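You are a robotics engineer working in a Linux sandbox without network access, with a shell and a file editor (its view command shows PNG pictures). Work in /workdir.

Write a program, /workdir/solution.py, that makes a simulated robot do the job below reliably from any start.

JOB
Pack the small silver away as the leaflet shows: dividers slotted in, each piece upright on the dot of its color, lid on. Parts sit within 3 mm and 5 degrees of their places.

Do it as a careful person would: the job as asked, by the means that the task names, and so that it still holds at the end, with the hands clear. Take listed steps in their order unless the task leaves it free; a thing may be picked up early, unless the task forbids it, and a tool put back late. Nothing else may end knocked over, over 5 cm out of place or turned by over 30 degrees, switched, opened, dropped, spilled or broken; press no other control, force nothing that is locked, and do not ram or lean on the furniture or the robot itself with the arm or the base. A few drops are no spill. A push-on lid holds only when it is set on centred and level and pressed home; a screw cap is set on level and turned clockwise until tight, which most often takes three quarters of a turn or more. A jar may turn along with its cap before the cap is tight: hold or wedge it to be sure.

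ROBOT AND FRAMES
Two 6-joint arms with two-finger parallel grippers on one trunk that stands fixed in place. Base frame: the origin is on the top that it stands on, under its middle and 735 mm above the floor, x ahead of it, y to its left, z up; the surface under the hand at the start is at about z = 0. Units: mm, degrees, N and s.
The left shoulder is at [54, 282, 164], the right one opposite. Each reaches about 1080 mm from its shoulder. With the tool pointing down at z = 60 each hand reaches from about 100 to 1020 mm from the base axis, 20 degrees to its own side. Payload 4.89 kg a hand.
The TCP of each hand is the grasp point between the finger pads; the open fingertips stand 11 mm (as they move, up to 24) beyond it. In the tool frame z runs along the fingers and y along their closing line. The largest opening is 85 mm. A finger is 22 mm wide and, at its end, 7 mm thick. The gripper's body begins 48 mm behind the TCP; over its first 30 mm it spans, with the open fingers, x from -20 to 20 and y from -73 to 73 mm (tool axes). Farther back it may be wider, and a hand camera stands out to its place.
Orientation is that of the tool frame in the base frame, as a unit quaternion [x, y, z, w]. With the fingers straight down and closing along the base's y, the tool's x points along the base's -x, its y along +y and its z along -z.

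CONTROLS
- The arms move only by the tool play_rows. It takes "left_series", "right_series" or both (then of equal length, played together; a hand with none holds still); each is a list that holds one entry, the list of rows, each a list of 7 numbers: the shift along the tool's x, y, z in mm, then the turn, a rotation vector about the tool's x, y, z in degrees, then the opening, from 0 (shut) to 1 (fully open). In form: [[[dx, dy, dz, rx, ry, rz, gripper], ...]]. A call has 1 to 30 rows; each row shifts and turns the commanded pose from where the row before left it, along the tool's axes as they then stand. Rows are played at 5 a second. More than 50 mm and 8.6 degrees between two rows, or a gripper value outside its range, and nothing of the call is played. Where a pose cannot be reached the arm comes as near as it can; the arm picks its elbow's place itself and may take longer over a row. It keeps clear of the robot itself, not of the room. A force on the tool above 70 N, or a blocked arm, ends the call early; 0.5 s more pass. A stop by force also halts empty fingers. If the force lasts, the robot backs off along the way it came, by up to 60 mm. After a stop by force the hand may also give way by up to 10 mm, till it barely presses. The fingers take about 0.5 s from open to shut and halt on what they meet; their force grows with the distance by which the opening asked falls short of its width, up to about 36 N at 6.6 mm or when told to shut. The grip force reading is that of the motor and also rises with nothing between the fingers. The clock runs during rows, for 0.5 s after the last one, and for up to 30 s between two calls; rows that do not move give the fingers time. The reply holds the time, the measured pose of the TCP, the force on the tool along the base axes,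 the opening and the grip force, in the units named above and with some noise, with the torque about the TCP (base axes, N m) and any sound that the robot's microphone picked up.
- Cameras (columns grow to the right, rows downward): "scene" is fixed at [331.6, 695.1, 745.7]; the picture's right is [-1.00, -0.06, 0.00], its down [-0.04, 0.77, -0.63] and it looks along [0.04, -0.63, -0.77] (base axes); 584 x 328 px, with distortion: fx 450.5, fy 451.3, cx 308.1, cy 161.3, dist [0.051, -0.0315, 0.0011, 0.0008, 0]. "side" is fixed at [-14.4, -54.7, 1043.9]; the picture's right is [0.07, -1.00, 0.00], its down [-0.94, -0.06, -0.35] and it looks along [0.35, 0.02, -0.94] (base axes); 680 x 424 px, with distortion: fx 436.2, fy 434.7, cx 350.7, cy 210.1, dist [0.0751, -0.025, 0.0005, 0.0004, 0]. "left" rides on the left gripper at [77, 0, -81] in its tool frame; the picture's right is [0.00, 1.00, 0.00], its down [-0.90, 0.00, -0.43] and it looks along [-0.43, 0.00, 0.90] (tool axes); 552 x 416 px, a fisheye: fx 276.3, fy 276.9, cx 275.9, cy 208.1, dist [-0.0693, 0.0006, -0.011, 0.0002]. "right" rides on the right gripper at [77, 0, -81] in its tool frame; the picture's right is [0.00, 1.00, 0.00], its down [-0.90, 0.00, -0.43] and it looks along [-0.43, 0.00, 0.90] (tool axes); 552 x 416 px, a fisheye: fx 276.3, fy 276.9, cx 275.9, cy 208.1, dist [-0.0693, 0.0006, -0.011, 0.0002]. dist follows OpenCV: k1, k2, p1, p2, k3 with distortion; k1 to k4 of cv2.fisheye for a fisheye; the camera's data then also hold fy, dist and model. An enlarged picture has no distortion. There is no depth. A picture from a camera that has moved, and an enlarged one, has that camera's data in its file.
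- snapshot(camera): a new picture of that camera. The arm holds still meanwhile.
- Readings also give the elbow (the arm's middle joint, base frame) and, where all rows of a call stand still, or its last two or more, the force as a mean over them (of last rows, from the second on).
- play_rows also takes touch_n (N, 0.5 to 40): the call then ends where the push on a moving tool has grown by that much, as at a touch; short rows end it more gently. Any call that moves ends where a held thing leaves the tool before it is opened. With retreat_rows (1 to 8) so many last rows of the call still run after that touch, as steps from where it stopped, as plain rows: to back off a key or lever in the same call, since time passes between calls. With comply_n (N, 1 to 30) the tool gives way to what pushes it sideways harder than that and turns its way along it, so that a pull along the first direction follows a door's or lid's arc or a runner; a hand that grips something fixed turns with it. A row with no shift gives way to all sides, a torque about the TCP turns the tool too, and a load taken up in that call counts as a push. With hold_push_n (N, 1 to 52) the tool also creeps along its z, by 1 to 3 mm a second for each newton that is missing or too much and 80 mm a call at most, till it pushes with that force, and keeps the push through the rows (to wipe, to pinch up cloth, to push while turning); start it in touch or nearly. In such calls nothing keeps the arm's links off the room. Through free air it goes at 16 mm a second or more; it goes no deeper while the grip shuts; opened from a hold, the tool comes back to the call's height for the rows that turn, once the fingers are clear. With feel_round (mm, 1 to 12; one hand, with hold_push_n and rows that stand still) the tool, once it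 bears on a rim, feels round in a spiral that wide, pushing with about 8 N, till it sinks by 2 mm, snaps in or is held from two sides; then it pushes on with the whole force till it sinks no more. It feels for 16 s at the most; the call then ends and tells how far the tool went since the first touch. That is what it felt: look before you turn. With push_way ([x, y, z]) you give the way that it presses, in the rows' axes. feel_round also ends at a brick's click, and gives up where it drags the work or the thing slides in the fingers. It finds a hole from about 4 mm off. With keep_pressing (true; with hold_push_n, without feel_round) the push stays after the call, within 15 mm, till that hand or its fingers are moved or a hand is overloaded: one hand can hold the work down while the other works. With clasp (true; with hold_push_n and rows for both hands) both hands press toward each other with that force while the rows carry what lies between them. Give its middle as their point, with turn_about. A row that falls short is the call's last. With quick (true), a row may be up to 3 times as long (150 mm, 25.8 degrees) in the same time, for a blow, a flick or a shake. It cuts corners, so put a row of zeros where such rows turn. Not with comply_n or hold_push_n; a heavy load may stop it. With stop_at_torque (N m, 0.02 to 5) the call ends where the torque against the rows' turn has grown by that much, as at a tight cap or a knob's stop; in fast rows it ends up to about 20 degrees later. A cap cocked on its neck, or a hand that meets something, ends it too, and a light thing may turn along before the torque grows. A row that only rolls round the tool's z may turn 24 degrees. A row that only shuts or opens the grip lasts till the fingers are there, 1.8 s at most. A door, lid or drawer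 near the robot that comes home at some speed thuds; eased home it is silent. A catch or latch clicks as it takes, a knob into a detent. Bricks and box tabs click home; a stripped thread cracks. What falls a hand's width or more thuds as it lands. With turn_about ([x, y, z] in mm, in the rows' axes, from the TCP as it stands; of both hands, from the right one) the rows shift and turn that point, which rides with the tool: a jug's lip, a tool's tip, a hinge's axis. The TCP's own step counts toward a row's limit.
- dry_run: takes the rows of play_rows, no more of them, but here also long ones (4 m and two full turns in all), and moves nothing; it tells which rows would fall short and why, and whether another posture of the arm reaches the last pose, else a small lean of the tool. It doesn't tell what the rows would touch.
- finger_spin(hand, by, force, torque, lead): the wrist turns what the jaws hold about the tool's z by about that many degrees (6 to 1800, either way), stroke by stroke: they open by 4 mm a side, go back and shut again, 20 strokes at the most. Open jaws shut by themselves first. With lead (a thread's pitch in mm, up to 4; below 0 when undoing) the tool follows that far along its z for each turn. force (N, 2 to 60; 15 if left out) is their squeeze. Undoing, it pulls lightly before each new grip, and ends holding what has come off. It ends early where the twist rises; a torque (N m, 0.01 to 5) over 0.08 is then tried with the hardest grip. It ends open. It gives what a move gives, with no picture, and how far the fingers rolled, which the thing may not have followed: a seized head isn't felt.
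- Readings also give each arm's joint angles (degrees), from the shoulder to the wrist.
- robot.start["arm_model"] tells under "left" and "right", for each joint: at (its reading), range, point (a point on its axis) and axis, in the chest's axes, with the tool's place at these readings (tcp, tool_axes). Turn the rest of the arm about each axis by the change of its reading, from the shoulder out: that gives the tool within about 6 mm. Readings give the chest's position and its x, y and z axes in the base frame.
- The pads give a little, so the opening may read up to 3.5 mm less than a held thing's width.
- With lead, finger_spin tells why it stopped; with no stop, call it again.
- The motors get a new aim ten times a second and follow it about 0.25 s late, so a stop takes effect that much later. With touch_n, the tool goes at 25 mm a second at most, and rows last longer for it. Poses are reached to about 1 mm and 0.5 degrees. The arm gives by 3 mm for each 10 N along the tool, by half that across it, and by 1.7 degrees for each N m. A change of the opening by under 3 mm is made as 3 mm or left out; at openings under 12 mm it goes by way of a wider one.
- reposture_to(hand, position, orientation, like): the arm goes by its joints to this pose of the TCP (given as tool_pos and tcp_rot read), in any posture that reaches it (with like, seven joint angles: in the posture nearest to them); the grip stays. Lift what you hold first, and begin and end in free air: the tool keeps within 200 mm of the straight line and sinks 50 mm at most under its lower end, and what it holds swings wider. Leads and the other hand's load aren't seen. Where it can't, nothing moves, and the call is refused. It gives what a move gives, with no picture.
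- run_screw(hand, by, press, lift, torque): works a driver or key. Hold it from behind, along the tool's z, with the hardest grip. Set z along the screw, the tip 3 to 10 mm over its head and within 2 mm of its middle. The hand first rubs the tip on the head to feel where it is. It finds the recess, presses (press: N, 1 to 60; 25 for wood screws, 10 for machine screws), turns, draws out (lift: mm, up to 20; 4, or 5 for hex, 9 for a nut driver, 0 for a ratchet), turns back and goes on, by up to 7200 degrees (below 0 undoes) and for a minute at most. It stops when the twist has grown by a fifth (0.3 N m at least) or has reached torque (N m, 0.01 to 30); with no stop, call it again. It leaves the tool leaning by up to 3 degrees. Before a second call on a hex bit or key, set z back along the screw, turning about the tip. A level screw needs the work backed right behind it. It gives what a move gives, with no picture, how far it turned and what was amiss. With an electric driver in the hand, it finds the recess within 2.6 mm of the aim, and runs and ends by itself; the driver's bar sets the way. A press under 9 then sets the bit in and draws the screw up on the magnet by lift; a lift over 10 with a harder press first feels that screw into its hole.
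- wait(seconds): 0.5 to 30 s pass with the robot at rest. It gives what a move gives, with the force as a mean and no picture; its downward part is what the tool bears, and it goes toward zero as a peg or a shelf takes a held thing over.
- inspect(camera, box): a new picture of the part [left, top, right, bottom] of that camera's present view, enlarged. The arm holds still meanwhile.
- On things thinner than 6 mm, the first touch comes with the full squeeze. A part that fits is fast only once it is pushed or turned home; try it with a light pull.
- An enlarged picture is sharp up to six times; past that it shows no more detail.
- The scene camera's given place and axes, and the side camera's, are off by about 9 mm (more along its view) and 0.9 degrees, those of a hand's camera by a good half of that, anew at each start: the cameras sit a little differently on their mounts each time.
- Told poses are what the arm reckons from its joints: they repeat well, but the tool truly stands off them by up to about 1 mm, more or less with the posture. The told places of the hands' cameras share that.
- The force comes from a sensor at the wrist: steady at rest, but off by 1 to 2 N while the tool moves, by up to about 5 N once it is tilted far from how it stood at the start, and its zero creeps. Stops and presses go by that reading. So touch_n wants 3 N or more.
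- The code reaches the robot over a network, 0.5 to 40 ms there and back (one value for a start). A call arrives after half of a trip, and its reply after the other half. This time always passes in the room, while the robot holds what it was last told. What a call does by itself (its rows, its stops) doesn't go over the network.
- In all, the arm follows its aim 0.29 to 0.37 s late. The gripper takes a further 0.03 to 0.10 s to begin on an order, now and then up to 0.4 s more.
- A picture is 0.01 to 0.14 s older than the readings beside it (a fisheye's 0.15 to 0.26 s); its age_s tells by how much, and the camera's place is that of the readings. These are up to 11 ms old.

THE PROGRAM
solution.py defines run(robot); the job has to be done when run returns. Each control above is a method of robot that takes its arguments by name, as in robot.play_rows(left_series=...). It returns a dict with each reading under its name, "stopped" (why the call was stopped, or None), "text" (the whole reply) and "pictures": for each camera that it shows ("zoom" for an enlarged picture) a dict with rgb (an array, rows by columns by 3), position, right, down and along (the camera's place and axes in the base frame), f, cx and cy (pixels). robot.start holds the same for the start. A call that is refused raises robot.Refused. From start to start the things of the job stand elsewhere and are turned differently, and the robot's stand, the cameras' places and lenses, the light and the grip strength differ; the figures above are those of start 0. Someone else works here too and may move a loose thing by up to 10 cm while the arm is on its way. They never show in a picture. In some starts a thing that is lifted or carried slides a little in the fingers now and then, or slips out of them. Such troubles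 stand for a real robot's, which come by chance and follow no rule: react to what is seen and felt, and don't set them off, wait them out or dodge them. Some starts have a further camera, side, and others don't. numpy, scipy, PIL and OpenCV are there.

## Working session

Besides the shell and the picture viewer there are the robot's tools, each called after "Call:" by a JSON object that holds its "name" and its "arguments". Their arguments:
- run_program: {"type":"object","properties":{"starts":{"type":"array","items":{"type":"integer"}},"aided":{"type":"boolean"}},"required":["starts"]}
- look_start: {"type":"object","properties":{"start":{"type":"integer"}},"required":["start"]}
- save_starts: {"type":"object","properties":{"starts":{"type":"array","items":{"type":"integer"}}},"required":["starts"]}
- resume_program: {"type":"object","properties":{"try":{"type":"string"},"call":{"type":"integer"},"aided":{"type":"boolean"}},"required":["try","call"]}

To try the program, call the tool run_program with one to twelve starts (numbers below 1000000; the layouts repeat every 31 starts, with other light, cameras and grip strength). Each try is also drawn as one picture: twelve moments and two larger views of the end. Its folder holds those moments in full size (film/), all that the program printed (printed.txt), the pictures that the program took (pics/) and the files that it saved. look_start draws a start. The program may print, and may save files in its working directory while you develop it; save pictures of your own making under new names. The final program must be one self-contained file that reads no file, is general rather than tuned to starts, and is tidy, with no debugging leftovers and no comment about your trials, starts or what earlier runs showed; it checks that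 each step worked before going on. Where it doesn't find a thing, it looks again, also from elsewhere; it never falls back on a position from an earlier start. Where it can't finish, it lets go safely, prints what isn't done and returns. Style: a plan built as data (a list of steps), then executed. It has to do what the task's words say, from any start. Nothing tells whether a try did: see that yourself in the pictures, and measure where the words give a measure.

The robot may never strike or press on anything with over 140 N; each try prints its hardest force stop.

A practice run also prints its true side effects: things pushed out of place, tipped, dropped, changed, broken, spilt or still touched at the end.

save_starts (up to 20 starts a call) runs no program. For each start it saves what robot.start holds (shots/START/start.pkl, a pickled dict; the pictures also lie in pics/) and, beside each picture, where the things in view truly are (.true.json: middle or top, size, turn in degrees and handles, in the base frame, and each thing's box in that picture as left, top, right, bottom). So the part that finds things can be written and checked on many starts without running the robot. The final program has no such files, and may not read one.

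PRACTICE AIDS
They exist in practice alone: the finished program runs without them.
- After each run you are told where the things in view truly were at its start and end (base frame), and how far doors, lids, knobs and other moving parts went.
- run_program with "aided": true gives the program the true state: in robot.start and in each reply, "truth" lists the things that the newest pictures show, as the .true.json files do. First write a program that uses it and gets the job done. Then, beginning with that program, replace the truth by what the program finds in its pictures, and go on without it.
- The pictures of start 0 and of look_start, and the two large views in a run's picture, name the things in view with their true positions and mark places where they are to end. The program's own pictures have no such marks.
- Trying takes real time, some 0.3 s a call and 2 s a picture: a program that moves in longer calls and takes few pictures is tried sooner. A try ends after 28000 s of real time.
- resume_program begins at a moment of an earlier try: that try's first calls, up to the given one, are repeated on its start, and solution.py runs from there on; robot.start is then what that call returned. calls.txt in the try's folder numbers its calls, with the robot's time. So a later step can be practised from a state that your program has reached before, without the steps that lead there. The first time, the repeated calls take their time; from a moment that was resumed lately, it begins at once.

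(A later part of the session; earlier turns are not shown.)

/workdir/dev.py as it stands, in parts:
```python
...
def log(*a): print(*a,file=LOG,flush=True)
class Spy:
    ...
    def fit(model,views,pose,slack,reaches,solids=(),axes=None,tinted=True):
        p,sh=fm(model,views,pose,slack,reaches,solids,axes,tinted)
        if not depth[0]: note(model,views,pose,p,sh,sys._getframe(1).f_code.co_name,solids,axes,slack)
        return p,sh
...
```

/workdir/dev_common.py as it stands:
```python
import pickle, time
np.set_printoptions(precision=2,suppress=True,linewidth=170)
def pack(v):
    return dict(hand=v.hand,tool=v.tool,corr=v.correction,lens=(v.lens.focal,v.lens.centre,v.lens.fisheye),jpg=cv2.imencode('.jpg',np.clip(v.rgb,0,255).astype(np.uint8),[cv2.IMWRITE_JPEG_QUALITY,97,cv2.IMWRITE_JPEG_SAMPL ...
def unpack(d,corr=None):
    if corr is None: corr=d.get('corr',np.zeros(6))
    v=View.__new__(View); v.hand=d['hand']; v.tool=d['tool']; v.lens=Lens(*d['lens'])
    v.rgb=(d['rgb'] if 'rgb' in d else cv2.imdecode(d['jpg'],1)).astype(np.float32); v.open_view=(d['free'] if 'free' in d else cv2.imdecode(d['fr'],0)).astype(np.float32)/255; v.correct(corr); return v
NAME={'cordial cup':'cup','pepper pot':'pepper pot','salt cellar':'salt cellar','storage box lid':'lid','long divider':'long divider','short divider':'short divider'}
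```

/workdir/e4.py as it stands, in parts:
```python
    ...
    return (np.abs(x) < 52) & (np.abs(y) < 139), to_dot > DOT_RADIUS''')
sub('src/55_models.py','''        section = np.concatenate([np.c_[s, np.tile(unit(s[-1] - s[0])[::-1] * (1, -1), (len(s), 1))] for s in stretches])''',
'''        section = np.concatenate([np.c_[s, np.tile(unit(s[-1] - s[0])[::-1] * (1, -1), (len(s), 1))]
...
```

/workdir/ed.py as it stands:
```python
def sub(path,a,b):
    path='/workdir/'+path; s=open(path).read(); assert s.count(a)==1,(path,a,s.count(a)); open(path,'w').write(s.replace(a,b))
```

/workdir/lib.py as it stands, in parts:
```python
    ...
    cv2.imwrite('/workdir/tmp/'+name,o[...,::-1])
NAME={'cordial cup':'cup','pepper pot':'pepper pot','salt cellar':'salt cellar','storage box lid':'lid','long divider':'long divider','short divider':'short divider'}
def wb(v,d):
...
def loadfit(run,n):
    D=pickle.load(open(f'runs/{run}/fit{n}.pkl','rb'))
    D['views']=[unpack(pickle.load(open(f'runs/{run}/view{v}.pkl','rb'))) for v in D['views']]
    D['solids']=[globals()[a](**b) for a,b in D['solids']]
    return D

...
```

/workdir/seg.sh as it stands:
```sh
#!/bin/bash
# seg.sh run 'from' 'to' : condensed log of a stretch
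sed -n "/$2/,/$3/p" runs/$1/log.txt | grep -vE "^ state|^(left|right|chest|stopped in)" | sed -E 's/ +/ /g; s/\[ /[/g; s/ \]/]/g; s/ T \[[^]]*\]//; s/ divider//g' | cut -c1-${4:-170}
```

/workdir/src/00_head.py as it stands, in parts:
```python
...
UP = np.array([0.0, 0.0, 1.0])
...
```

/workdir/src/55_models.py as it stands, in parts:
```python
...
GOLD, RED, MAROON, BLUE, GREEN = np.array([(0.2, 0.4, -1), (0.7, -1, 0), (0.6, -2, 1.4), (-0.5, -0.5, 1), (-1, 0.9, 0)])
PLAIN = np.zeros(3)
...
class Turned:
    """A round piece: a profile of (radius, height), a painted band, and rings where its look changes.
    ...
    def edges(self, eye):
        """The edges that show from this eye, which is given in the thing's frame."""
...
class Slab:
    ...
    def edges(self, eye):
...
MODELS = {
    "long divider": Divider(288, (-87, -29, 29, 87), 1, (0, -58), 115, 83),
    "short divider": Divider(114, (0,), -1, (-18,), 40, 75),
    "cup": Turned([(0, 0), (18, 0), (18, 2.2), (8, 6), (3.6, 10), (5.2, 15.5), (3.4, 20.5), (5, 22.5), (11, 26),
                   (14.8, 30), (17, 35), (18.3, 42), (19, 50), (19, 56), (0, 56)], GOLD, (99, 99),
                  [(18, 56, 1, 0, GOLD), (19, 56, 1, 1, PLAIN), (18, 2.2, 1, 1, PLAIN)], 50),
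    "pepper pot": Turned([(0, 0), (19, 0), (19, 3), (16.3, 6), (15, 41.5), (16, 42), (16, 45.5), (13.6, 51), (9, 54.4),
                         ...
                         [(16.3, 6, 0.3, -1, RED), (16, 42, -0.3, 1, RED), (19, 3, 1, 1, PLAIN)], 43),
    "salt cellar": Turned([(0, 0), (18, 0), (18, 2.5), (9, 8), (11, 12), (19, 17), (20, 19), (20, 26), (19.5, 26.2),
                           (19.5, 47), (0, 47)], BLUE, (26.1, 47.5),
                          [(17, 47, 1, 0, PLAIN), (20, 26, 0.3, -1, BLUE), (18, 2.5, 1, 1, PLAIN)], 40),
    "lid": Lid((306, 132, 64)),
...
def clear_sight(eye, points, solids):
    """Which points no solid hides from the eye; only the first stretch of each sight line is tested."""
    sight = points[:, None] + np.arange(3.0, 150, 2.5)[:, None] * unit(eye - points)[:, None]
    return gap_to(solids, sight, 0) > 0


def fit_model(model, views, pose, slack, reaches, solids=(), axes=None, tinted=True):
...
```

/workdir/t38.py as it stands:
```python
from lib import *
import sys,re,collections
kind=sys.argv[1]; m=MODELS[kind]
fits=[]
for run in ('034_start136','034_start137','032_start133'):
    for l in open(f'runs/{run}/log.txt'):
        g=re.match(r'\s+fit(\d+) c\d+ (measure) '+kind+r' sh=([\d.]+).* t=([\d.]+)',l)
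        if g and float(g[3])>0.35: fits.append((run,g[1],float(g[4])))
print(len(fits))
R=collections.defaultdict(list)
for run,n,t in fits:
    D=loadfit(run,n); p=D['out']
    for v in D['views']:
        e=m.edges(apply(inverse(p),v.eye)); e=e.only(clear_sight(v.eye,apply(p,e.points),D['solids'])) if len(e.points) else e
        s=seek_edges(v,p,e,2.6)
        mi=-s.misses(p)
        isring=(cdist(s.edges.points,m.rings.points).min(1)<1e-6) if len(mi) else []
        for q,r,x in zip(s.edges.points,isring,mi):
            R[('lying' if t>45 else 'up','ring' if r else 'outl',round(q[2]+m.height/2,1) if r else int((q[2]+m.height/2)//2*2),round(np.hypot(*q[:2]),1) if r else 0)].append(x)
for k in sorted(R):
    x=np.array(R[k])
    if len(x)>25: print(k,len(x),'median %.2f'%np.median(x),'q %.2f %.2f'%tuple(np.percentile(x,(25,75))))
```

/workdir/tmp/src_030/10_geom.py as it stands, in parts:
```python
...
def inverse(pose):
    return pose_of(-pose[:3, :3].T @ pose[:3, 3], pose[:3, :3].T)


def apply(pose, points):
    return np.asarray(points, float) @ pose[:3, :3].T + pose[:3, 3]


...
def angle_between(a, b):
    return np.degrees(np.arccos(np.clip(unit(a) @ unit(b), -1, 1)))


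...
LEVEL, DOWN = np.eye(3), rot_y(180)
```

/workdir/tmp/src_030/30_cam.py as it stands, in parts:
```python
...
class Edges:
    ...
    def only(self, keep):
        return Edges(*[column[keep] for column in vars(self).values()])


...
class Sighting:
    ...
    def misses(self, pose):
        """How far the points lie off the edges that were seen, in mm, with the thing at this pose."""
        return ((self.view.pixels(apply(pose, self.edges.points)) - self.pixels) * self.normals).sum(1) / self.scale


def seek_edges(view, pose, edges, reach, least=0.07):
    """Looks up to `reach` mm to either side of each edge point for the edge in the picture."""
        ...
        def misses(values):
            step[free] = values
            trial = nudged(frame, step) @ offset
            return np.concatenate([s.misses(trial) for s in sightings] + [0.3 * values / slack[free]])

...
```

```bash
cd /workdir && cat > t39.py <<'E'
from lib import *
import sys,re,collections
kind='salt cellar'
new=Turned([(0, 0), (18, 0), (18, 2.5), (9, 8), (10.5, 12), (18.6, 19.3), (19.4, 28), (18.6, 28.2), (19.5, 47), (0, 47)], BLUE, (28.1, 47.5),
                          [(17, 47, 1, 0, PLAIN), (19.4, 28, 0.3, -1, BLUE), (18, 2.5, 1, 1, PLAIN)], 40)
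fits=[]
for run in ('034_start136','034_start137','032_start133'):
    for l in open(f'runs/{run}/log.txt'):
        g=re.match(r'\s+fit(\d+) c\d+ (measure) '+kind+r' sh=([\d.]+).* t=([\d.]+)',l)
        if g and float(g[3])>0.35: fits.append((run,g[1],float(g[4])))
R=collections.defaultdict(list); S=collections.defaultdict(list); m=new
for run,n,t in fits:
    D=loadfit(run,n); p,sh=fit_model(m,D['views'],D['out'],(4,4,4,8,8,0),(2.5,1.5,1,.8),D['solids'])
    S['lying' if t>45 else 'up'].append((D['share'],sh,*(np.abs(D['out'][:3,3]-D['truth']['centre'])),*(np.abs(p[:3,3]-D['truth']['centre'])),angle_between(p[:3,2],UP)))
    for v in D['views']:
        e=m.edges(apply(inverse(p),v.eye)); e=e.only(clear_sight(v.eye,apply(p,e.points),D['solids'])) if len(e.points) else e
        s=seek_edges(v,p,e,2.6)
        mi=-s.misses(p)
        isring=(cdist(s.edges.points,m.rings.points).min(1)<1e-6) if len(mi) else []
        for q,r,x in zip(s.edges.points,isring,mi):
            R[('lying' if t>45 else 'up','ring' if r else 'outl',round(q[2]+m.height/2,1) if r else int((q[2]+m.height/2)//2*2),round(np.hypot(*q[:2]),1) if r else 0)].append(x)
for k in sorted(R):
    x=np.array(R[k])
    if len(x)>25: print(k,len(x),'median %.2f'%np.median(x),'q %.2f %.2f'%tuple(np.percentile(x,(25,75))))
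for k in S: print(k,np.mean(S[k],0),np.min(S[k],0)[:2])
E
python3 t39.py; python3 t38.py "pepper pot" > tmp/pp.txt & python3 t38.py cup > tmp/cc.txt; wait; cat tmp/pp.txt tmp/cc.txt | sed 's/np.float64//g'
```

```text
('lying', 'outl', -2, 0) 39 median -0.01 q -0.08 0.05
('lying', 'outl', 0, 0) 1108 median -0.02 q -0.14 0.06
('lying', 'outl', 4, 0) 107 median -0.37 q -1.84 1.49
('lying', 'outl', 8, 0) 146 median -0.11 q -1.22 0.90
('lying', 'outl', 10, 0) 49 median 1.18 q -0.48 1.88
('lying', 'outl', 12, 0) 207 median 0.19 q -0.78 1.27
('lying', 'outl', 14, 0) 139 median 0.14 q -1.41 0.32
('lying', 'outl', 16, 0) 237 median 0.18 q -0.22 0.29
('lying', 'outl', 18, 0) 338 median 0.17 q -0.10 0.49
('lying', 'outl', 20, 0) 162 median 0.83 q -0.66 1.00
('lying', 'outl', 22, 0) 137 median 0.46 q -1.23 0.86
('lying', 'outl', 24, 0) 76 median 0.46 q -1.89 0.84
('lying', 'outl', 30, 0) 48 median 0.22 q 0.04 0.30
('lying', 'outl', 32, 0) 160 median 0.16 q 0.01 0.27
('lying', 'outl', 34, 0) 198 median 0.09 q -0.04 0.21
('lying', 'outl', 36, 0) 191 median 0.04 q -0.09 0.16
('lying', 'outl', 38, 0) 197 median -0.01 q -0.15 0.08
('lying', 'outl', 42, 0) 194 median -0.06 q -0.22 0.02
('lying', 'outl', 44, 0) 195 median -0.16 q -0.27 -0.02
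('lying', 'outl', 46, 0) 1128 median -0.05 q -0.23 0.03
('lying', 'ring', np.float64(2.5), np.float64(18.0)) 1493 median 0.10 q -2.22 0.53
('lying', 'ring', np.float64(28.0), np.float64(19.4)) 1565 median 0.01 q -0.16 0.32
('lying', 'ring', np.float64(47.0), np.float64(17.0)) 1267 median 0.09 q -0.05 1.33
('up', 'outl', 18, 0) 300 median 0.41 q -2.24 0.61
('up', 'outl', 38, 0) 29 median -0.82 q -0.92 -0.71
('up', 'outl', 44, 0) 33 median -0.04 q -0.09 0.02
('up', 'outl', 46, 0) 1372 median 0.06 q 0.01 0.14
('up', 'ring', np.float64(2.5), np.float64(18.0)) 887 median -0.01 q -0.15 0.09
('up', 'ring', np.float64(28.0), np.float64(19.4)) 1124 median 0.56 q 0.20 0.66
('up', 'ring', np.float64(47.0), np.float64(17.0)) 2274 median -0.09 q -0.17 -0.02
up [0.73 0.73 0.26 0.32 0.53 0.21 0.26 0.58 0.33] [0.57 0.67]
lying [ 0.44  0.64  0.34  0.46  0.55  0.29  0.41  0.2  87.59] [0.36 0.53]
59
('lying', 'outl', -2, 0) 55 median -0.04 q -0.44 0.04
('lying', 'outl', 0, 0) 1077 median -0.05 q -0.38 0.09
('lying', 'outl', 8, 0) 68 median -0.25 q -0.71 -0.05
('lying', 'outl', 10, 0) 127 median -0.25 q -0.57 -0.02
('lying', 'outl', 12, 0) 173 median -0.34 q -0.68 -0.06
('lying', 'outl', 14, 0) 170 median -0.30 q -0.68 -0.05
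('lying', 'outl', 16, 0) 175 median -0.32 q -0.71 -0.07
('lying', 'outl', 20, 0) 173 median -0.36 q -0.68 -0.07
('lying', 'outl', 22, 0) 169 median -0.31 q -0.68 -0.08
('lying', 'outl', 24, 0) 174 median -0.40 q -0.75 -0.10
('lying', 'outl', 26, 0) 164 median -0.41 q -0.71 -0.11
('lying', 'outl', 28, 0) 168 median -0.46 q -0.76 -0.12
('lying', 'outl', 32, 0) 162 median -0.49 q -0.78 -0.09
('lying', 'outl', 34, 0) 170 median -0.50 q -0.83 -0.10
('lying', 'outl', 36, 0) 129 median -0.44 q -0.89 -0.10
('lying', 'outl', 38, 0) 64 median -0.46 q -0.82 -0.20
('lying', 'outl', 42, 0) 29 median -0.77 q -1.52 -0.03
('lying', 'outl', 44, 0) 147 median -0.33 q -1.78 0.06
('lying', 'outl', 46, 0) 141 median -0.45 q -1.86 0.06
('lying', 'outl', 48, 0) 95 median -0.34 q -1.71 0.15
('lying', 'outl', 50, 0) 351 median -0.82 q -1.90 -0.01
('lying', 'outl', 52, 0) 117 median -0.38 q -1.26 0.25
('lying', 'outl', 54, 0) 374 median -0.18 q -1.48 0.39
('lying', 'ring', (3.0), (19.0)) 1032 median -0.16 q -1.56 0.20
('lying', 'ring', (6.0), (16.3)) 1040 median -0.07 q -0.24 0.01
('lying', 'ring', (42.0), (16.0)) 1246 median -0.88 q -1.60 0.01
('up', 'outl', 22, 0) 33 median -0.29 q -0.57 0.04
('up', 'outl', 44, 0) 524 median -0.02 q -0.99 0.14
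('up', 'outl', 48, 0) 32 median -0.91 q -1.63 0.32
('up', 'outl', 50, 0) 297 median -1.10 q -1.71 0.09
('up', 'ring', (3.0), (19.0)) 1320 median 0.09 q -0.01 0.31
('up', 'ring', (6.0), (16.3)) 1212 median -0.09 q -0.26 0.07
('up', 'ring', (42.0), (16.0)) 1049 median -0.12 q -0.39 0.01
83
('lying', 'outl', 0, 0) 493 median -0.06 q -0.26 -0.00
('lying', 'outl', 4, 0) 34 median -0.41 q -0.89 -0.07
('lying', 'outl', 6, 0) 67 median -0.03 q -0.40 0.34
('lying', 'outl', 10, 0) 72 median -1.04 q -1.71 -0.01
('lying', 'outl', 12, 0) 51 median -0.68 q -1.47 0.29
('lying', 'outl', 14, 0) 83 median -1.14 q -2.01 -0.16
('lying', 'outl', 20, 0) 73 median -0.32 q -0.91 0.79
('lying', 'outl', 22, 0) 85 median 0.36 q -2.04 1.49
('lying', 'outl', 24, 0) 58 median 1.15 q 0.22 1.50
('lying', 'outl', 26, 0) 196 median 0.75 q -0.72 1.45
('lying', 'outl', 28, 0) 27 median 0.78 q -0.55 1.34
('lying', 'outl', 30, 0) 155 median 0.47 q -1.19 1.15
('lying', 'outl', 32, 0) 28 median 0.34 q -0.57 0.88
('lying', 'outl', 34, 0) 66 median 0.37 q -1.71 0.67
('lying', 'outl', 36, 0) 86 median 0.27 q -1.39 0.67
('lying', 'outl', 38, 0) 87 median 0.14 q -1.24 0.45
('lying', 'outl', 42, 0) 80 median -0.04 q -1.43 0.23
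('lying', 'outl', 44, 0) 79 median -0.06 q -1.67 0.18
('lying', 'outl', 46, 0) 42 median -0.15 q -1.66 0.04
('lying', 'outl', 48, 0) 74 median -0.26 q -1.61 -0.04
('lying', 'outl', 50, 0) 78 median -0.43 q -1.27 -0.18
('lying', 'outl', 52, 0) 49 median -0.28 q -1.60 -0.12
('lying', 'outl', 54, 0) 26 median -0.34 q -1.78 -0.03
('lying', 'ring', (2.2), (18.0)) 962 median -0.08 q -1.66 0.03
('lying', 'ring', (56.0), (18.0)) 575 median 0.01 q -0.07 0.17
('lying', 'ring', (56.0), (19.0)) 232 median -0.06 q -0.46 0.09
('up', 'outl', 30, 0) 665 median 0.20 q -0.01 0.57
('up', 'outl', 34, 0) 1104 median 0.35 q 0.12 0.62
('up', 'outl', 36, 0) 105 median 0.66 q 0.54 0.84
('up', 'outl', 38, 0) 59 median 0.73 q 0.41 0.93
('up', 'outl', 42, 0) 337 median 0.12 q -2.02 0.37
('up', 'outl', 44, 0) 102 median -0.27 q -2.10 0.27
('up', 'outl', 46, 0) 78 median -2.28 q -2.76 0.13
('up', 'outl', 48, 0) 57 median -0.68 q -2.27 0.03
('up', 'outl', 50, 0) 126 median -2.11 q -2.51 -0.88
('up', 'ring', (2.2), (18.0)) 3479 median 0.07 q -0.02 0.23
('up', 'ring', (56.0), (18.0)) 6230 median -0.13 q -0.29 -0.01
('up', 'ring', (56.0), (19.0)) 47 median -1.48 q -1.68 -0.28
```

```bash
cd /workdir && python3 - <<'E'
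from ed import sub
sub('src/55_models.py','''Turned([(0, 0), (18, 0), (18, 2.5), (9, 8), (11, 12), (19, 17), (20, 19), (20, 26), (19.5, 26.2),
                           (19.5, 47), (0, 47)], BLUE, (26.1, 47.5),
                          [(17, 47, 1, 0, PLAIN), (20, 26, 0.3, -1, BLUE), (18, 2.5, 1, 1, PLAIN)], 40),''',
'''Turned([(0, 0), (18, 0), (18, 2.5), (9, 8), (10.6, 12), (19.5, 20), (20, 28), (18.8, 28.2),
                           (19.5, 47), (0, 47)], BLUE, (28.1, 47.5),
                          [(17, 47, 1, 0, PLAIN), (20, 28, 0.3, -1, BLUE), (18, 2.5, 1, 1, PLAIN)], 40),''')
E
cat > t40.py <<'E'
from lib import *
import sys,re,collections
kind=sys.argv[1]
ms=[MODELS[kind]]
if kind=='cup': ms.append(Turned([(0, 0), (18, 0), (18, 2.2), (8, 6), (3.4, 10), (4.8, 15.5), (3.4, 20.5), (5.5, 22.5), (12.2, 26),
                   (15.4, 30), (17.4, 35), (18.3, 42), (18.7, 50), (19, 56), (0, 56)], GOLD, (99, 99),
                  [(17.9, 56, 1, 0, GOLD), (19, 56, 1, 1, PLAIN), (18, 2.2, 1, 1, PLAIN)], 50))
fits=[]
for run in ('034_start136','034_start137','032_start133'):
    for l in open(f'runs/{run}/log.txt'):
        g=re.match(r'\s+fit(\d+) c\d+ (measure|confirm|held) '+kind+r' sh=([\d.]+).* t=([\d.]+)',l)
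        if g and float(g[3])>0.35: fits.append((run,g[1],float(g[4]),g[2]))
for m in ms:
  S=collections.defaultdict(list)
  for run,n,t,who in fits:
    D=loadfit(run,n); p,sh=fit_model(m,D['views'],D['out'],(4,4,4,8,8,0) if who=='measure' else (3,3,0,0,0,2),(2.5,1.5,1,.8),D['solids'],None if who=='measure' else LEVEL)
    S[who,'lying' if t>45 else 'up'].append((D['share'],sh,np.linalg.norm(D['out'][:3,3]-D['truth']['centre']),np.linalg.norm(p[:3,3]-D['truth']['centre']),angle_between(p[:3,2],UP)))
  print(m.rests)
  for k in sorted(S): print(k,len(S[k]),np.mean(S[k],0),np.min(S[k],0)[:2])
E
python3 t40.py "salt cellar" > tmp/pp.txt & python3 t40.py cup > tmp/cc.txt; wait; cat tmp/pp.txt tmp/cc.txt
```

```text
(0, 86, 180)
('confirm', 'lying') 16 [ 0.57  0.73  1.85  1.61 88.39] [0.36 0.41]
('confirm', 'up') 20 [0.79 0.89 0.88 0.87 0.46] [0.56 0.7 ]
('held', 'up') 8 [0.77 0.81 1.2  0.99 1.48] [0.57 0.6 ]
('measure', 'lying') 34 [ 0.44  0.69  0.91  0.62 87.62] [0.36 0.6 ]
('measure', 'up') 24 [0.73 0.9  0.72 0.67 0.28] [0.57 0.82]
(0, 89, 180)
('confirm', 'lying') 18 [ 0.74  0.74  0.81  0.81 89.  ] [0.55 0.55]
('confirm', 'up') 39 [0.85 0.85 0.39 0.39 1.69] [0.6  0.62]
('held', 'lying') 3 [ 0.57  0.6   0.97  1.27 89.94] [0.41 0.45]
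('held', 'up') 19 [0.78 0.77 0.86 0.94 0.29] [0.57 0.47]
('measure', 'lying') 21 [ 0.56  0.56  1.74  1.72 87.91] [0.36 0.36]
('measure', 'up') 62 [0.8  0.8  0.64 0.64 1.44] [0.65 0.62]
(0, 89, 180)
('confirm', 'lying') 18 [ 0.74  0.78  0.81  0.75 89.  ] [0.55 0.61]
('confirm', 'up') 39 [0.85 0.89 0.39 0.39 1.69] [0.6  0.59]
('held', 'lying') 3 [ 0.57  0.71  0.97  1.11 89.94] [0.41 0.61]
('held', 'up') 19 [0.78 0.79 0.86 0.87 0.29] [0.57 0.65]
('measure', 'lying') 21 [ 0.56  0.62  1.74  1.71 87.93] [0.36 0.35]
('measure', 'up') 62 [0.8  0.85 0.64 0.55 1.28] [0.65 0.7 ]
```

```bash
cd /workdir && python3 - <<'E'
from ed import sub
sub('src/55_models.py','''Turned([(0, 0), (18, 0), (18, 2.2), (8, 6), (3.6, 10), (5.2, 15.5), (3.4, 20.5), (5, 22.5), (11, 26),
                   (14.8, 30), (17, 35), (18.3, 42), (19, 50), (19, 56), (0, 56)], GOLD, (99, 99),
                  [(18, 56, 1, 0, GOLD),''','''Turned([(0, 0), (18, 0), (18, 2.2), (8, 6), (3.4, 10), (4.8, 15.5), (3.4, 20.5), (5.5, 22.5), (12.2, 26),
                   (15.4, 30), (17.4, 35), (18.3, 42), (18.7, 50), (19, 56), (0, 56)], GOLD, (99, 99),
                  [(17.9, 56, 1, 0, GOLD),''')
E
echo "DROP_KINDS=DIVIDERS; LAST_STEP=6; DROP_P=0.45; DROP_MAX=3; PER_STEP=1; ATTEMPTS=8" > dv.py; ./mk.sh drop3.py dv.py
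```

```text
(no output)
```

Call:
{"name": "run_program", "arguments": {"starts": [138,139,140,141], "aided": true}}

```text
start 138: the program ran to its end; ended at 3716 s after 2366 calls; force stops 0; side effects: none; picture: runs/035_start138/film.png
truly, at the start (base frame, mm): long divider middle [315.0, 157.0, 23.0], turned 0.0 degrees; short divider middle [240.0, 217.0, 23.0], turned 0.0 degrees; short divider middle [240.0, 277.0, 23.0], turned 0.0 degrees; short divider middle [390.0, 217.0, 23.0], turned 0.0 degrees; short divider middle [390.0, 277.0, 23.0], turned 0.0 degrees; salt cellar middle [193.0, -390.0, 32.0], turned -1.0 degrees; cordial cup middle [120.0, -241.0, 19.0], turned 74.0 degrees; cordial cup middle [350.0, -443.0, 36.0], turned -22.0 degrees; cordial cup middle [352.0, -273.0, 36.0], turned 73.0 degrees; pepper pot middle [84.0, -144.0, 28.0], turned -6.0 degrees; pepper pot middle [461.0, -389.0, 36.0], turned 157.0 degrees; cordial cup middle [3.0, -298.0, 28.0], turned -157.0 degrees; cordial cup middle [261.0, -447.0, 36.0], turned -69.0 degrees; cordial cup middle [351.0, -333.0, 36.0], turned -90.0 degrees; salt cellar middle [429.0, -258.0, 32.0], turned -90.0 degrees; storage box lid middle [403.0, -53.0, 52.0], turned -90.0 degrees
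truly, at the end (base frame, mm): long divider middle [258.0, -9.0, 61.0], turned -70.0 degrees; short divider middle [240.0, 217.0, 23.0], turned 0.0 degrees; short divider middle [240.0, 277.0, 23.0], turned 0.0 degrees; short divider middle [390.0, 217.0, 23.0], turned 0.0 degrees; short divider middle [390.0, 277.0, 23.0], turned 0.0 degrees; salt cellar middle [193.0, -390.0, 32.0], turned -1.0 degrees; cordial cup middle [120.0, -241.0, 19.0], turned 74.0 degrees; cordial cup middle [350.0, -443.0, 36.0], turned -22.0 degrees; cordial cup middle [352.0, -273.0, 36.0], turned 73.0 degrees; pepper pot middle [84.0, -144.0, 28.0], turned -6.0 degrees; pepper pot middle [461.0, -389.0, 36.0], turned 157.0 degrees; cordial cup middle [3.0, -298.0, 28.0], turned -157.0 degrees; cordial cup middle [261.0, -447.0, 36.0], turned -69.0 degrees; cordial cup middle [351.0, -333.0, 36.0], turned -90.0 degrees; salt cellar middle [429.0, -258.0, 32.0], turned -90.0 degrees; storage box lid middle [403.0, -53.0, 52.0], turned -90.0 degrees
pack long divider 1 of 1: INJECTED drop at [243. -38. 150.] lid False box True
pack long divider 1 of 1: not found: long divider
pack long divider 1 of 1: not found: long divider
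pack long divider 1 of 1: not found: long divider
pack long divider 1 of 1: not found: long divider
pack long divider 1 of 1: not found: long divider
pack long divider 1 of 1: not found: long divider
pack long divider 1 of 1: not found: long divider
Not done: pack long divider 1 of 1; pack short divider 1 of 4; pack short divider 2 of 4; pack short divider 3 of 4; pack short divider 4 of 4

start 139: the program ran to its end; ended at 1399 s after 930 calls; force stops 0; side effects: none; picture: runs/035_start139/film.png
truly, at the start (base frame, mm): long divider middle [315.0, 257.0, 23.0], turned 0.0 degrees; short divider middle [240.0, 317.0, 23.0], turned 0.0 degrees; short divider middle [240.0, 377.0, 23.0], turned 0.0 degrees; short divider middle [390.0, 317.0, 23.0], turned 0.0 degrees; short divider middle [390.0, 377.0, 23.0], turned 0.0 degrees; salt cellar middle [217.0, -244.0, 32.0], turned -40.0 degrees; cordial cup middle [81.0, -92.0, 28.0], turned -168.0 degrees; cordial cup middle [428.0, -327.0, 36.0], turned -135.0 degrees; cordial cup middle [351.0, -158.0, 36.0], turned -90.0 degrees; pepper pot middle [139.0, -225.0, 32.0], turned -9.0 degrees; pepper pot middle [314.0, -344.0, 36.0], turned 71.0 degrees; cordial cup middle [109.0, -285.0, 18.0], turned 79.0 degrees; cordial cup middle [248.0, -312.0, 36.0], turned -141.0 degrees; cordial cup middle [222.0, -143.0, 36.0], turned 11.0 degrees; salt cellar middle [425.0, -178.0, 32.0], turned -135.0 degrees; storage box lid middle [403.0, 47.0, 52.0], turned -90.0 degrees
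truly, at the end (base frame, mm): long divider middle [235.0, 46.0, 35.0], turned -90.0 degrees; short divider middle [267.0, 211.0, 23.0], turned 1.0 degrees; short divider middle [236.0, 17.0, 35.0], turned 0.0 degrees; short divider middle [235.0, -41.0, 35.0], turned 0.0 degrees; short divider middle [236.0, 75.0, 35.0], turned 0.0 degrees; salt cellar middle [217.0, -244.0, 32.0], turned -41.0 degrees; cordial cup middle [81.0, -92.0, 28.0], turned -168.0 degrees; cordial cup middle [351.0, -158.0, 36.0], turned -90.0 degrees; pepper pot middle [139.0, -225.0, 32.0], turned -9.0 degrees; pepper pot middle [314.0, -344.0, 36.0], turned 71.0 degrees; cordial cup middle [109.0, -285.0, 18.0], turned 79.0 degrees; cordial cup middle [248.0, -312.0, 36.0], turned -141.0 degrees; cordial cup middle [222.0, -143.0, 36.0], turned 11.0 degrees; salt cellar middle [425.0, -178.0, 32.0], turned -135.0 degrees; storage box lid middle [403.0, 47.0, 52.0], turned -90.0 degrees; silver box leaflet middle [596.0, 93.0, 133.0], turned -91.0 degrees
STOP 181 stopped in row 6 (right hand): the held thing left the tool; the commanded pose is now the measured one
pack long divider 1 of 1: the right arm was stopped in row 6 (right hand): the held thing left the tool; the commanded pose is now the measured one
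pack short divider 1 of 4: INJECTED drop at [272. 154. 159.] lid False box True
pack short divider 1 of 4: no way to take the short divider
pack short divider 1 of 4: the short divider has slid in the fingers
pack short divider 1 of 4: the short divider has slid in the fingers
pack short divider 2 of 4: the short divider does not go down
pack short divider 4 of 4: no way to take the short divider
pack short divider 4 of 4: no way to take the short divider
pack short divider 4 of 4: no way to take the short divider
pack short divider 4 of 4: no way to take the short divider
pack short divider 4 of 4: no way to take the short divider
pack short divider 4 of 4: no way to take the short divider
pack short divider 4 of 4: no way to take the short divider
pack short divider 4 of 4: no way to take the short divider
Not done: pack short divider 4 of 4

start 140: the program ran to its end; ended at 1435 s after 929 calls; force stops 0; side effects: none; picture: runs/035_start140/film.png
truly, at the start (base frame, mm): long divider middle [315.0, 257.0, 23.0], turned 0.0 degrees; short divider middle [240.0, 317.0, 23.0], turned 0.0 degrees; short divider middle [240.0, 377.0, 23.0], turned 0.0 degrees; short divider middle [390.0, 317.0, 23.0], turned 0.0 degrees; short divider middle [390.0, 377.0, 23.0], turned 0.0 degrees; salt cellar middle [48.0, -201.0, 24.0], turned -113.0 degrees; cordial cup middle [169.0, -174.0, 36.0], turned 4.0 degrees; cordial cup middle [397.0, -243.0, 36.0], turned 83.0 degrees; cordial cup middle [351.0, -158.0, 36.0], turned -90.0 degrees; pepper pot middle [299.0, -190.0, 36.0], turned 1.0 degrees; pepper pot middle [385.0, -301.0, 36.0], turned -91.0 degrees; cordial cup middle [232.0, -383.0, 18.0], turned 3.0 degrees; salt cellar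 middle [429.0, -158.0, 32.0], turned -90.0 degrees; storage box lid middle [403.0, 47.0, 52.0], turned -90.0 degrees; silver box leaflet middle [594.0, 38.0, 133.0], turned -92.0 degrees
truly, at the end (base frame, mm): long divider middle [235.0, 47.0, 35.0], turned -90.0 degrees; short divider middle [235.0, -40.0, 35.0], turned 0.0 degrees; short divider middle [235.0, 18.0, 35.0], turned -180.0 degrees; short divider middle [275.0, 66.0, 62.0], turned 3.0 degrees; short divider middle [293.0, 152.0, 63.0], turned -180.0 degrees; salt cellar middle [48.0, -201.0, 24.0], turned -113.0 degrees; cordial cup middle [397.0, -243.0, 36.0], turned 83.0 degrees; cordial cup middle [351.0, -158.0, 36.0], turned -90.0 degrees; pepper pot middle [299.0, -190.0, 36.0], turned 1.0 degrees; pepper pot middle [385.0, -301.0, 36.0], turned -91.0 degrees; cordial cup middle [95.0, 29.0, 28.0], turned -61.0 degrees; cordial cup middle [232.0, -383.0, 18.0], turned 3.0 degrees; salt cellar middle [429.0, -158.0, 32.0], turned -90.0 degrees; storage box lid middle [403.0, 47.0, 52.0], turned -90.0 degrees; silver box leaflet middle [594.0, 38.0, 133.0], turned -92.0 degrees; green baize board middle [315.0, 47.0, 10.0], turned -90.0 degrees
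pack short divider 2 of 4: INJECTED drop at [235.  18. 129.] lid False box True
pack short divider 3 of 4: the short divider has slid in the fingers
pack short divider 3 of 4: the short divider has slid in the fingers
pack short divider 3 of 4: the short divider has slid in the fingers
pack short divider 3 of 4: the short divider has slid in the fingers
pack short divider 3 of 4: the short divider has slid in the fingers
pack short divider 3 of 4: the short divider has slid in the fingers
pack short divider 3 of 4: the short divider has slid in the fingers
pack short divider 3 of 4: the short divider has slid in the fingers
take the hands away: INJECTED drop at [348. 196. 130.] lid True box False
Not done: pack short divider 3 of 4; pack short divider 4 of 4

start 141: the program ran to its end; ended at 2003 s after 1324 calls; force stops 0; side effects: none; picture: runs/035_start141/film.png
truly, at the start (base frame, mm): long divider middle [315.0, 157.0, 23.0], turned 0.0 degrees; short divider middle [240.0, 217.0, 23.0], turned 0.0 degrees; short divider middle [240.0, 277.0, 23.0], turned 0.0 degrees; short divider middle [390.0, 217.0, 23.0], turned 0.0 degrees; short divider middle [390.0, 277.0, 23.0], turned 0.0 degrees; salt cellar middle [317.0, -329.0, 32.0], turned 99.0 degrees; cordial cup middle [47.0, -236.0, 28.0], turned 161.0 degrees; cordial cup middle [411.0, -366.0, 36.0], turned 105.0 degrees; cordial cup middle [351.0, -258.0, 36.0], turned -90.0 degrees; pepper pot middle [189.0, -252.0, 36.0], turned 103.0 degrees; pepper pot middle [449.0, -429.0, 36.0], turned 157.0 degrees; cordial cup middle [60.0, -118.0, 28.0], turned 178.0 degrees; cordial cup middle [228.0, -428.0, 36.0], turned -57.0 degrees; cordial cup middle [263.0, -262.0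, 36.0], turned 70.0 degrees; salt cellar middle [458.0, -269.0, 32.0], turned -95.0 degrees; storage box lid middle [403.0, -53.0, 52.0], turned -90.0 degrees
truly, at the end (base frame, mm): long divider middle [235.0, -53.0, 35.0], turned -90.0 degrees; short divider middle [235.0, -140.0, 35.0], turned 0.0 degrees; short divider middle [235.0, -82.0, 35.0], turned 0.0 degrees; short divider middle [367.0, 143.0, 23.0], turned 0.0 degrees; short divider middle [293.0, 71.0, 63.0], turned 0.0 degrees; salt cellar middle [317.0, -329.0, 32.0], turned 99.0 degrees; cordial cup middle [47.0, -236.0, 28.0], turned 161.0 degrees; cordial cup middle [411.0, -366.0, 36.0], turned 105.0 degrees; cordial cup middle [351.0, -258.0, 36.0], turned -90.0 degrees; pepper pot middle [189.0, -252.0, 36.0], turned 103.0 degrees; pepper pot middle [449.0, -429.0, 36.0], turned 157.0 degrees; cordial cup middle [60.0, -118.0, 28.0], turned 178.0 degrees; cordial cup middle [228.0, -428.0, 36.0], turned -57.0 degrees; cordial cup middle [263.0, -262.0, 36.0], turned 69.0 degrees; salt cellar middle [458.0, -269.0, 32.0], turned -95.0 degrees; storage box lid middle [403.0, -53.0, 52.0], turned -90.0 degrees
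pack short divider 2 of 4: INJECTED drop at [349.  99. 158.] lid True box False
pack short divider 2 of 4: no way to take the short divider
pack short divider 3 of 4: INJECTED drop at [268.  23. 144.] lid False box True
pack short divider 3 of 4: no way to take the fallen short divider
pack short divider 3 of 4: no way to take the short divider
pack short divider 3 of 4: no way to take the fallen short divider
pack short divider 3 of 4: no way to take the short divider
pack short divider 3 of 4: a short divider is not where it was
pack short divider 3 of 4: not found: short divider
pack short divider 3 of 4: a short divider is not where it was
Not done: pack short divider 3 of 4; pack short divider 4 of 4
```

```bash
cd /workdir; ./seg.sh 035_start140 "== pack short divider 2" "== zzz" 190 | grep -v "fit_box\|find_box\|slab lid" | head -90
```

```text
== pack short 2 of 4 c281 420s
 fit22 c288 slab short sh=0.96 at=[390.3 316.3 23.] mv=0.3/0.1 t=0.0 y=179.8 err=[0.3 -0.7 0.] tt=0
 next_move c288 0.1s short [390.3 316.29 23.] tilt 0 -> right cost 8.0/4.8 slant 0 legs 2 goals 1 [235.4 17.51 35.48]
 fit23 c292 confirm short sh=1.00 at=[390.5 316.8 23.] mv=0.5/0.1 t=0.0 y=179.9 err=[0.5 -0.2 0.] tt=0
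 fit24 c302 confirm short sh=0.96 at=[390. 317. 23.] mv=0.6/0.0 t=0.0 y=179.9 err=[-0. 0. 0.] tt=0
 pick c304 13.5s opening 3.0 F [-0.2 0. -0.6]
!! pack short 2 of 4: INJECTED drop at [235. 18. 129.] lid False box True
 stock2 c337 3 Counter({'short': 1})
 candidates c337 3.4s short [178. 126. 51.5]90? [488. -88. 23.]0? [178. -48. 51.5]90? [234.45 -40.69 35.47]0? [234.63 17.31 35.47]0? [234.8 75.31 35.47]0? [234.98 133.31 35.47]0? [484. 174. 
 fit26 c343 slab short sh=0.44 at=[178.7 124.6 62.7] mv=11.4/30.6 t=120.2 y=-90.0 err=[-88.3 59.6 -0.3] tt=4
 fit27 c349 slab short sh=0.32 at=[177.2 124.2 64.8] mv=13.5/26.3 t=115.9 y=-90.1 err=[-89.8 59.2 1.8] tt=4
 fit28 c355 slab short sh=0.66 at=[495.9 -89.8 24.2] mv=8.2/48.0 t=48.0 y=-91.1 err=[260.9 -50.8 -10.8] tt=1
 fit29 c361 slab short sh=0.96 at=[240. 377. 23.] mv=0.5/0.4 t=0.0 y=179.7 err=[-0. 0. 0.] tt=0
 next_move c361 0.0s short [239.96 377. 23.] tilt 0 -> right cost 8.3/4.6 slant 0 legs 2 goals 1 [234.63 17.31 35.47]
 fit30 c369 confirm short sh=1.00 at=[240.2 376.7 23.] mv=0.4/0.3 t=0.0 y=179.9 err=[0.2 -0.3 0.] tt=0
 fit31 c379 confirm short sh=0.98 at=[239.9 377. 23.] mv=0.4/0.0 t=0.0 y=179.9 err=[-0.1 -0. 0.] tt=0
 pick c381 24.5s opening 3.0 F [0. -0.2 -0.7]
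 fit32 c385 has_slid False err=[0.7 -0. 0.4] ttilt=0
 fit33 c396 has_slid False err=[0.2 -0.8 0.1] ttilt=1
 call 403 {'touch_n': 4} pos [216.0, 18.3, 80.5] F [0.0, -0.7, 0.6] touch []
 call 411 {'touch_n': 4} pos [216.3, 17.9, 55.2] F [-0.4, -0.8, 0.9] touch []
 slot_in c411 27.8s short -0.2 goal [234.63 17.31 35.47] -0.18
 call 417 {'touch_n': 5} pos [202.6, 21.4, 73.9] F [-0.3, -0.4, 1.5] touch []
 call 418 {'hold_push_n': 14} pos [202.8, 22.5, 72.4] F [-1.4, -0.3, 15.0] []
 call 423 {'touch_n': 5} pos [266.5, 20.6, 73.8] F [-0.4, -0.5, 1.5] touch []
 call 424 {'hold_push_n': 14} pos [266.7, 20.9, 73.3] F [-2.5, -2.9, 13.9] []
 feel_ends c425 17.6s [-2.38 -1.48]
== pack short 3 of 4 c425 586s
 fit34 c432 slab short sh=0.98 at=[390.5 376. 23.] mv=0.2/0.0 t=0.0 y=179.8 err=[0.5 -1. 0.] tt=0
 next_move c432 0.1s short [390.46 376.04 23.] tilt 0 -> right cost 8.7/5.1 slant 0 legs 2 goals 1 [235.48 75.51 35.48]
 fit35 c436 confirm short sh=1.00 at=[390.8 376.6 23.] mv=0.6/0.1 t=0.0 y=-0.1 err=[0.8 -0.4 0.] tt=0
 fit36 c446 confirm short sh=1.00 at=[390.8 376.6 23.] mv=0.0/0.0 t=0.0 y=-0.0 err=[0.8 -0.4 0.] tt=0
 pick c448 14.6s opening 3.0 F [-0.2 -0.4 -0.3]
 fit37 c452 has_slid False err=[1. -0.7 -0.1] ttilt=0
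 call 455 {'touch_n': 5} pos [217.1, 76.2, 97.8] F [-1.0, -0.5, 1.4] touch []
!! pack short 3 of 4: the short has slid in the fingers
 pull_free c457 2.8s free 0.3 now [-0.3 -0.5 -0.7]
 call 471 {'touch_n': 5} pos [371.8, 315.9, 53.7] F [-0.2, 0.1, 1.4] touch []
 lower c471 13.4s short 11.2 goal [390.38 316.03 23.] -0.28
 call 472 {'hold_push_n': 14} pos [371.9, 316.0, 53.5] F [-1.0, -0.5, 14.4] []
 call 473 {'hold_push_n': 7} pos [371.0, 316.1, 42.4] F [-2.2, 0.6, 6.4] []
 call 474 {'hold_push_n': 14} pos [371.2, 316.2, 42.1] F [-1.3, -0.4, 14.4] []
 press_home c474 11.5s short -0.4
 put_back c476 33.0s done
 fit39 c502 slab short sh=0.95 at=[389.3 316.1 23.] mv=1.1/0.0 t=0.0 y=-0.3 err=[0.3 -0.9 0.] tt=0
 next_move c502 0.1s short [389.32 316.07 23.] tilt 0 -> right cost 7.8/4.0 slant 0 legs 2 goals 1 [234.8 75.31 35.47]
 fit40 c509 confirm short sh=1.00 at=[389.3 316. 23.] mv=0.0/0.1 t=0.0 y=179.8 err=[0.3 -1. 0.] tt=0
 fit41 c519 confirm short sh=0.96 at=[389. 316.5 23.] mv=0.6/0.0 t=0.0 y=179.8 err=[-0. -0.5 0.] tt=0
 pick c521 22.7s opening 3.0 F [-0.5 -0.1 -0.2]
 fit42 c525 has_slid False err=[1.1 -0.2 -0.3] ttilt=0
 call 528 {'touch_n': 5} pos [216.3, 75.9, 97.8] F [-0.6, 0.0, 1.5] touch []
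!! pack short 3 of 4: the short has slid in the fingers
 pull_free c530 3.2s free 0.2 now [-0.6 0. -0.5]
 call 544 {'touch_n': 5} pos [371.6, 315.7, 54.7] F [-0.1, 0.1, 1.3] touch []
 lower c544 11.5s short 11.0 goal [390.38 316.03 23.] -0.28
 call 545 {'hold_push_n': 14} pos [371.5, 316.7, 51.0] F [-2.7, -1.2, 6.8] []
 call 546 {'hold_push_n': 7} pos [372.0, 315.9, 45.4] F [-0.5, 1.8, 6.5] []
 call 547 {'hold_push_n': 14} pos [372.7, 316.1, 42.9] F [0.2, -0.9, 14.2] []
 press_home c547 11.4s short -0.8
 put_back c549 30.3s done
 fit44 c575 slab short sh=0.97 at=[390.4 316.1 23.] mv=0.0/0.0 t=0.0 y=-0.3 err=[0.4 -0.9 0.] tt=0
 next_move c575 0.1s short [390.38 316.06 23.] tilt 0 -> left cost 8.3/5.3 slant 0 legs 2 goals 1 [234.8 75.31 35.47]
 fit45 c579 confirm short sh=0.99 at=[390.8 316.1 23.] mv=0.4/0.0 t=0.0 y=-0.3 err=[0.8 -0.9 0.] tt=0
 fit46 c589 confirm short sh=0.97 at=[390.8 316.1 23.] mv=0.1/0.0 t=0.0 y=-0.3 err=[0.8 -0.9 0.] tt=0
 pick c591 14.6s opening 3.0 F [-0.1 0. 0.4]
 fit47 c595 has_slid False err=[0.4 -0.2 -0.1] ttilt=0
 call 598 {'touch_n': 5} pos [217.0, 75.1, 98.3] F [-0.9, 0.0, 1.6] touch []
!! pack short 3 of 4: the short has slid in the fingers
 pull_free c600 2.5s free 0.9 now [-0.1 0.2 0.2]
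 call 614 {'touch_n': 5} pos [372.8, 315.5, 54.0] F [0.0, 0.7, 0.7] touch []
 lower c614 10.4s short 10.8 goal [390.38 316.03 23.] -0.28
 call 615 {'hold_push_n': 14} pos [373.1, 315.6, 53.9] F [-3.2, 0.6, 12.7] []
 call 616 {'hold_push_n': 7} pos [372.6, 316.8, 43.2] F [-1.8, 0.5, 7.4] []
 call 617 {'hold_push_n': 14} pos [372.9, 316.9, 43.1] F [-4.0, 0.1, 16.1] []
 press_home c617 12.2s short -0.1
 put_back c619 29.8s done
 fit49 c641 slab short sh=0.96 at=[390.3 316.7 23.] mv=0.7/0.2 t=0.0 y=-0.1 err=[0.3 -0.3 0.] tt=0
 next_move c641 0.1s short [390.27 316.74 23.] tilt 0 -> left cost 8.7/5.4 slant 0 legs 2 goals 1 [234.8 75.31 35.47]
 fit50 c645 confirm short sh=0.99 at=[390.5 316.8 23.] mv=0.2/0.0 t=0.0 y=-0.0 err=[0.5 -0.2 0.] tt=0
 fit51 c655 confirm short sh=0.94 at=[390.3 317.1 23.] mv=0.4/0.0 t=0.0 y=-0.0 err=[0.3 0.1 0.] tt=0
 pick c657 13.8s opening 3.0 F [-0.7 0.2 0.]
 fit52 c661 has_slid False err=[0.6 -0.8 -0.1] ttilt=0
 call 664 {'touch_n': 5} pos [217.6, 75.7, 98.5] F [-0.6, 0.3, 0.7] touch []
!! pack short 3 of 4: the short has slid in the fingers
 pull_free c666 2.6s free 0.2 now [-0.4 0.1 -0.6]
 call 674 {'touch_n': 5} pos [373.4, 316.6, 42.5] F [-0.2, 0.3, 0.7] touch []
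 lower c674 7.9s short 0.0 goal [390.38 316.03 23.] -0.28
 call 675 {'hold_push_n': 14} pos [373.7, 316.6, 42.4] F [-3.3, 0.0, 12.8] []
 press_home c675 2.0s short -0.1
 put_back c677 16.5s done
```

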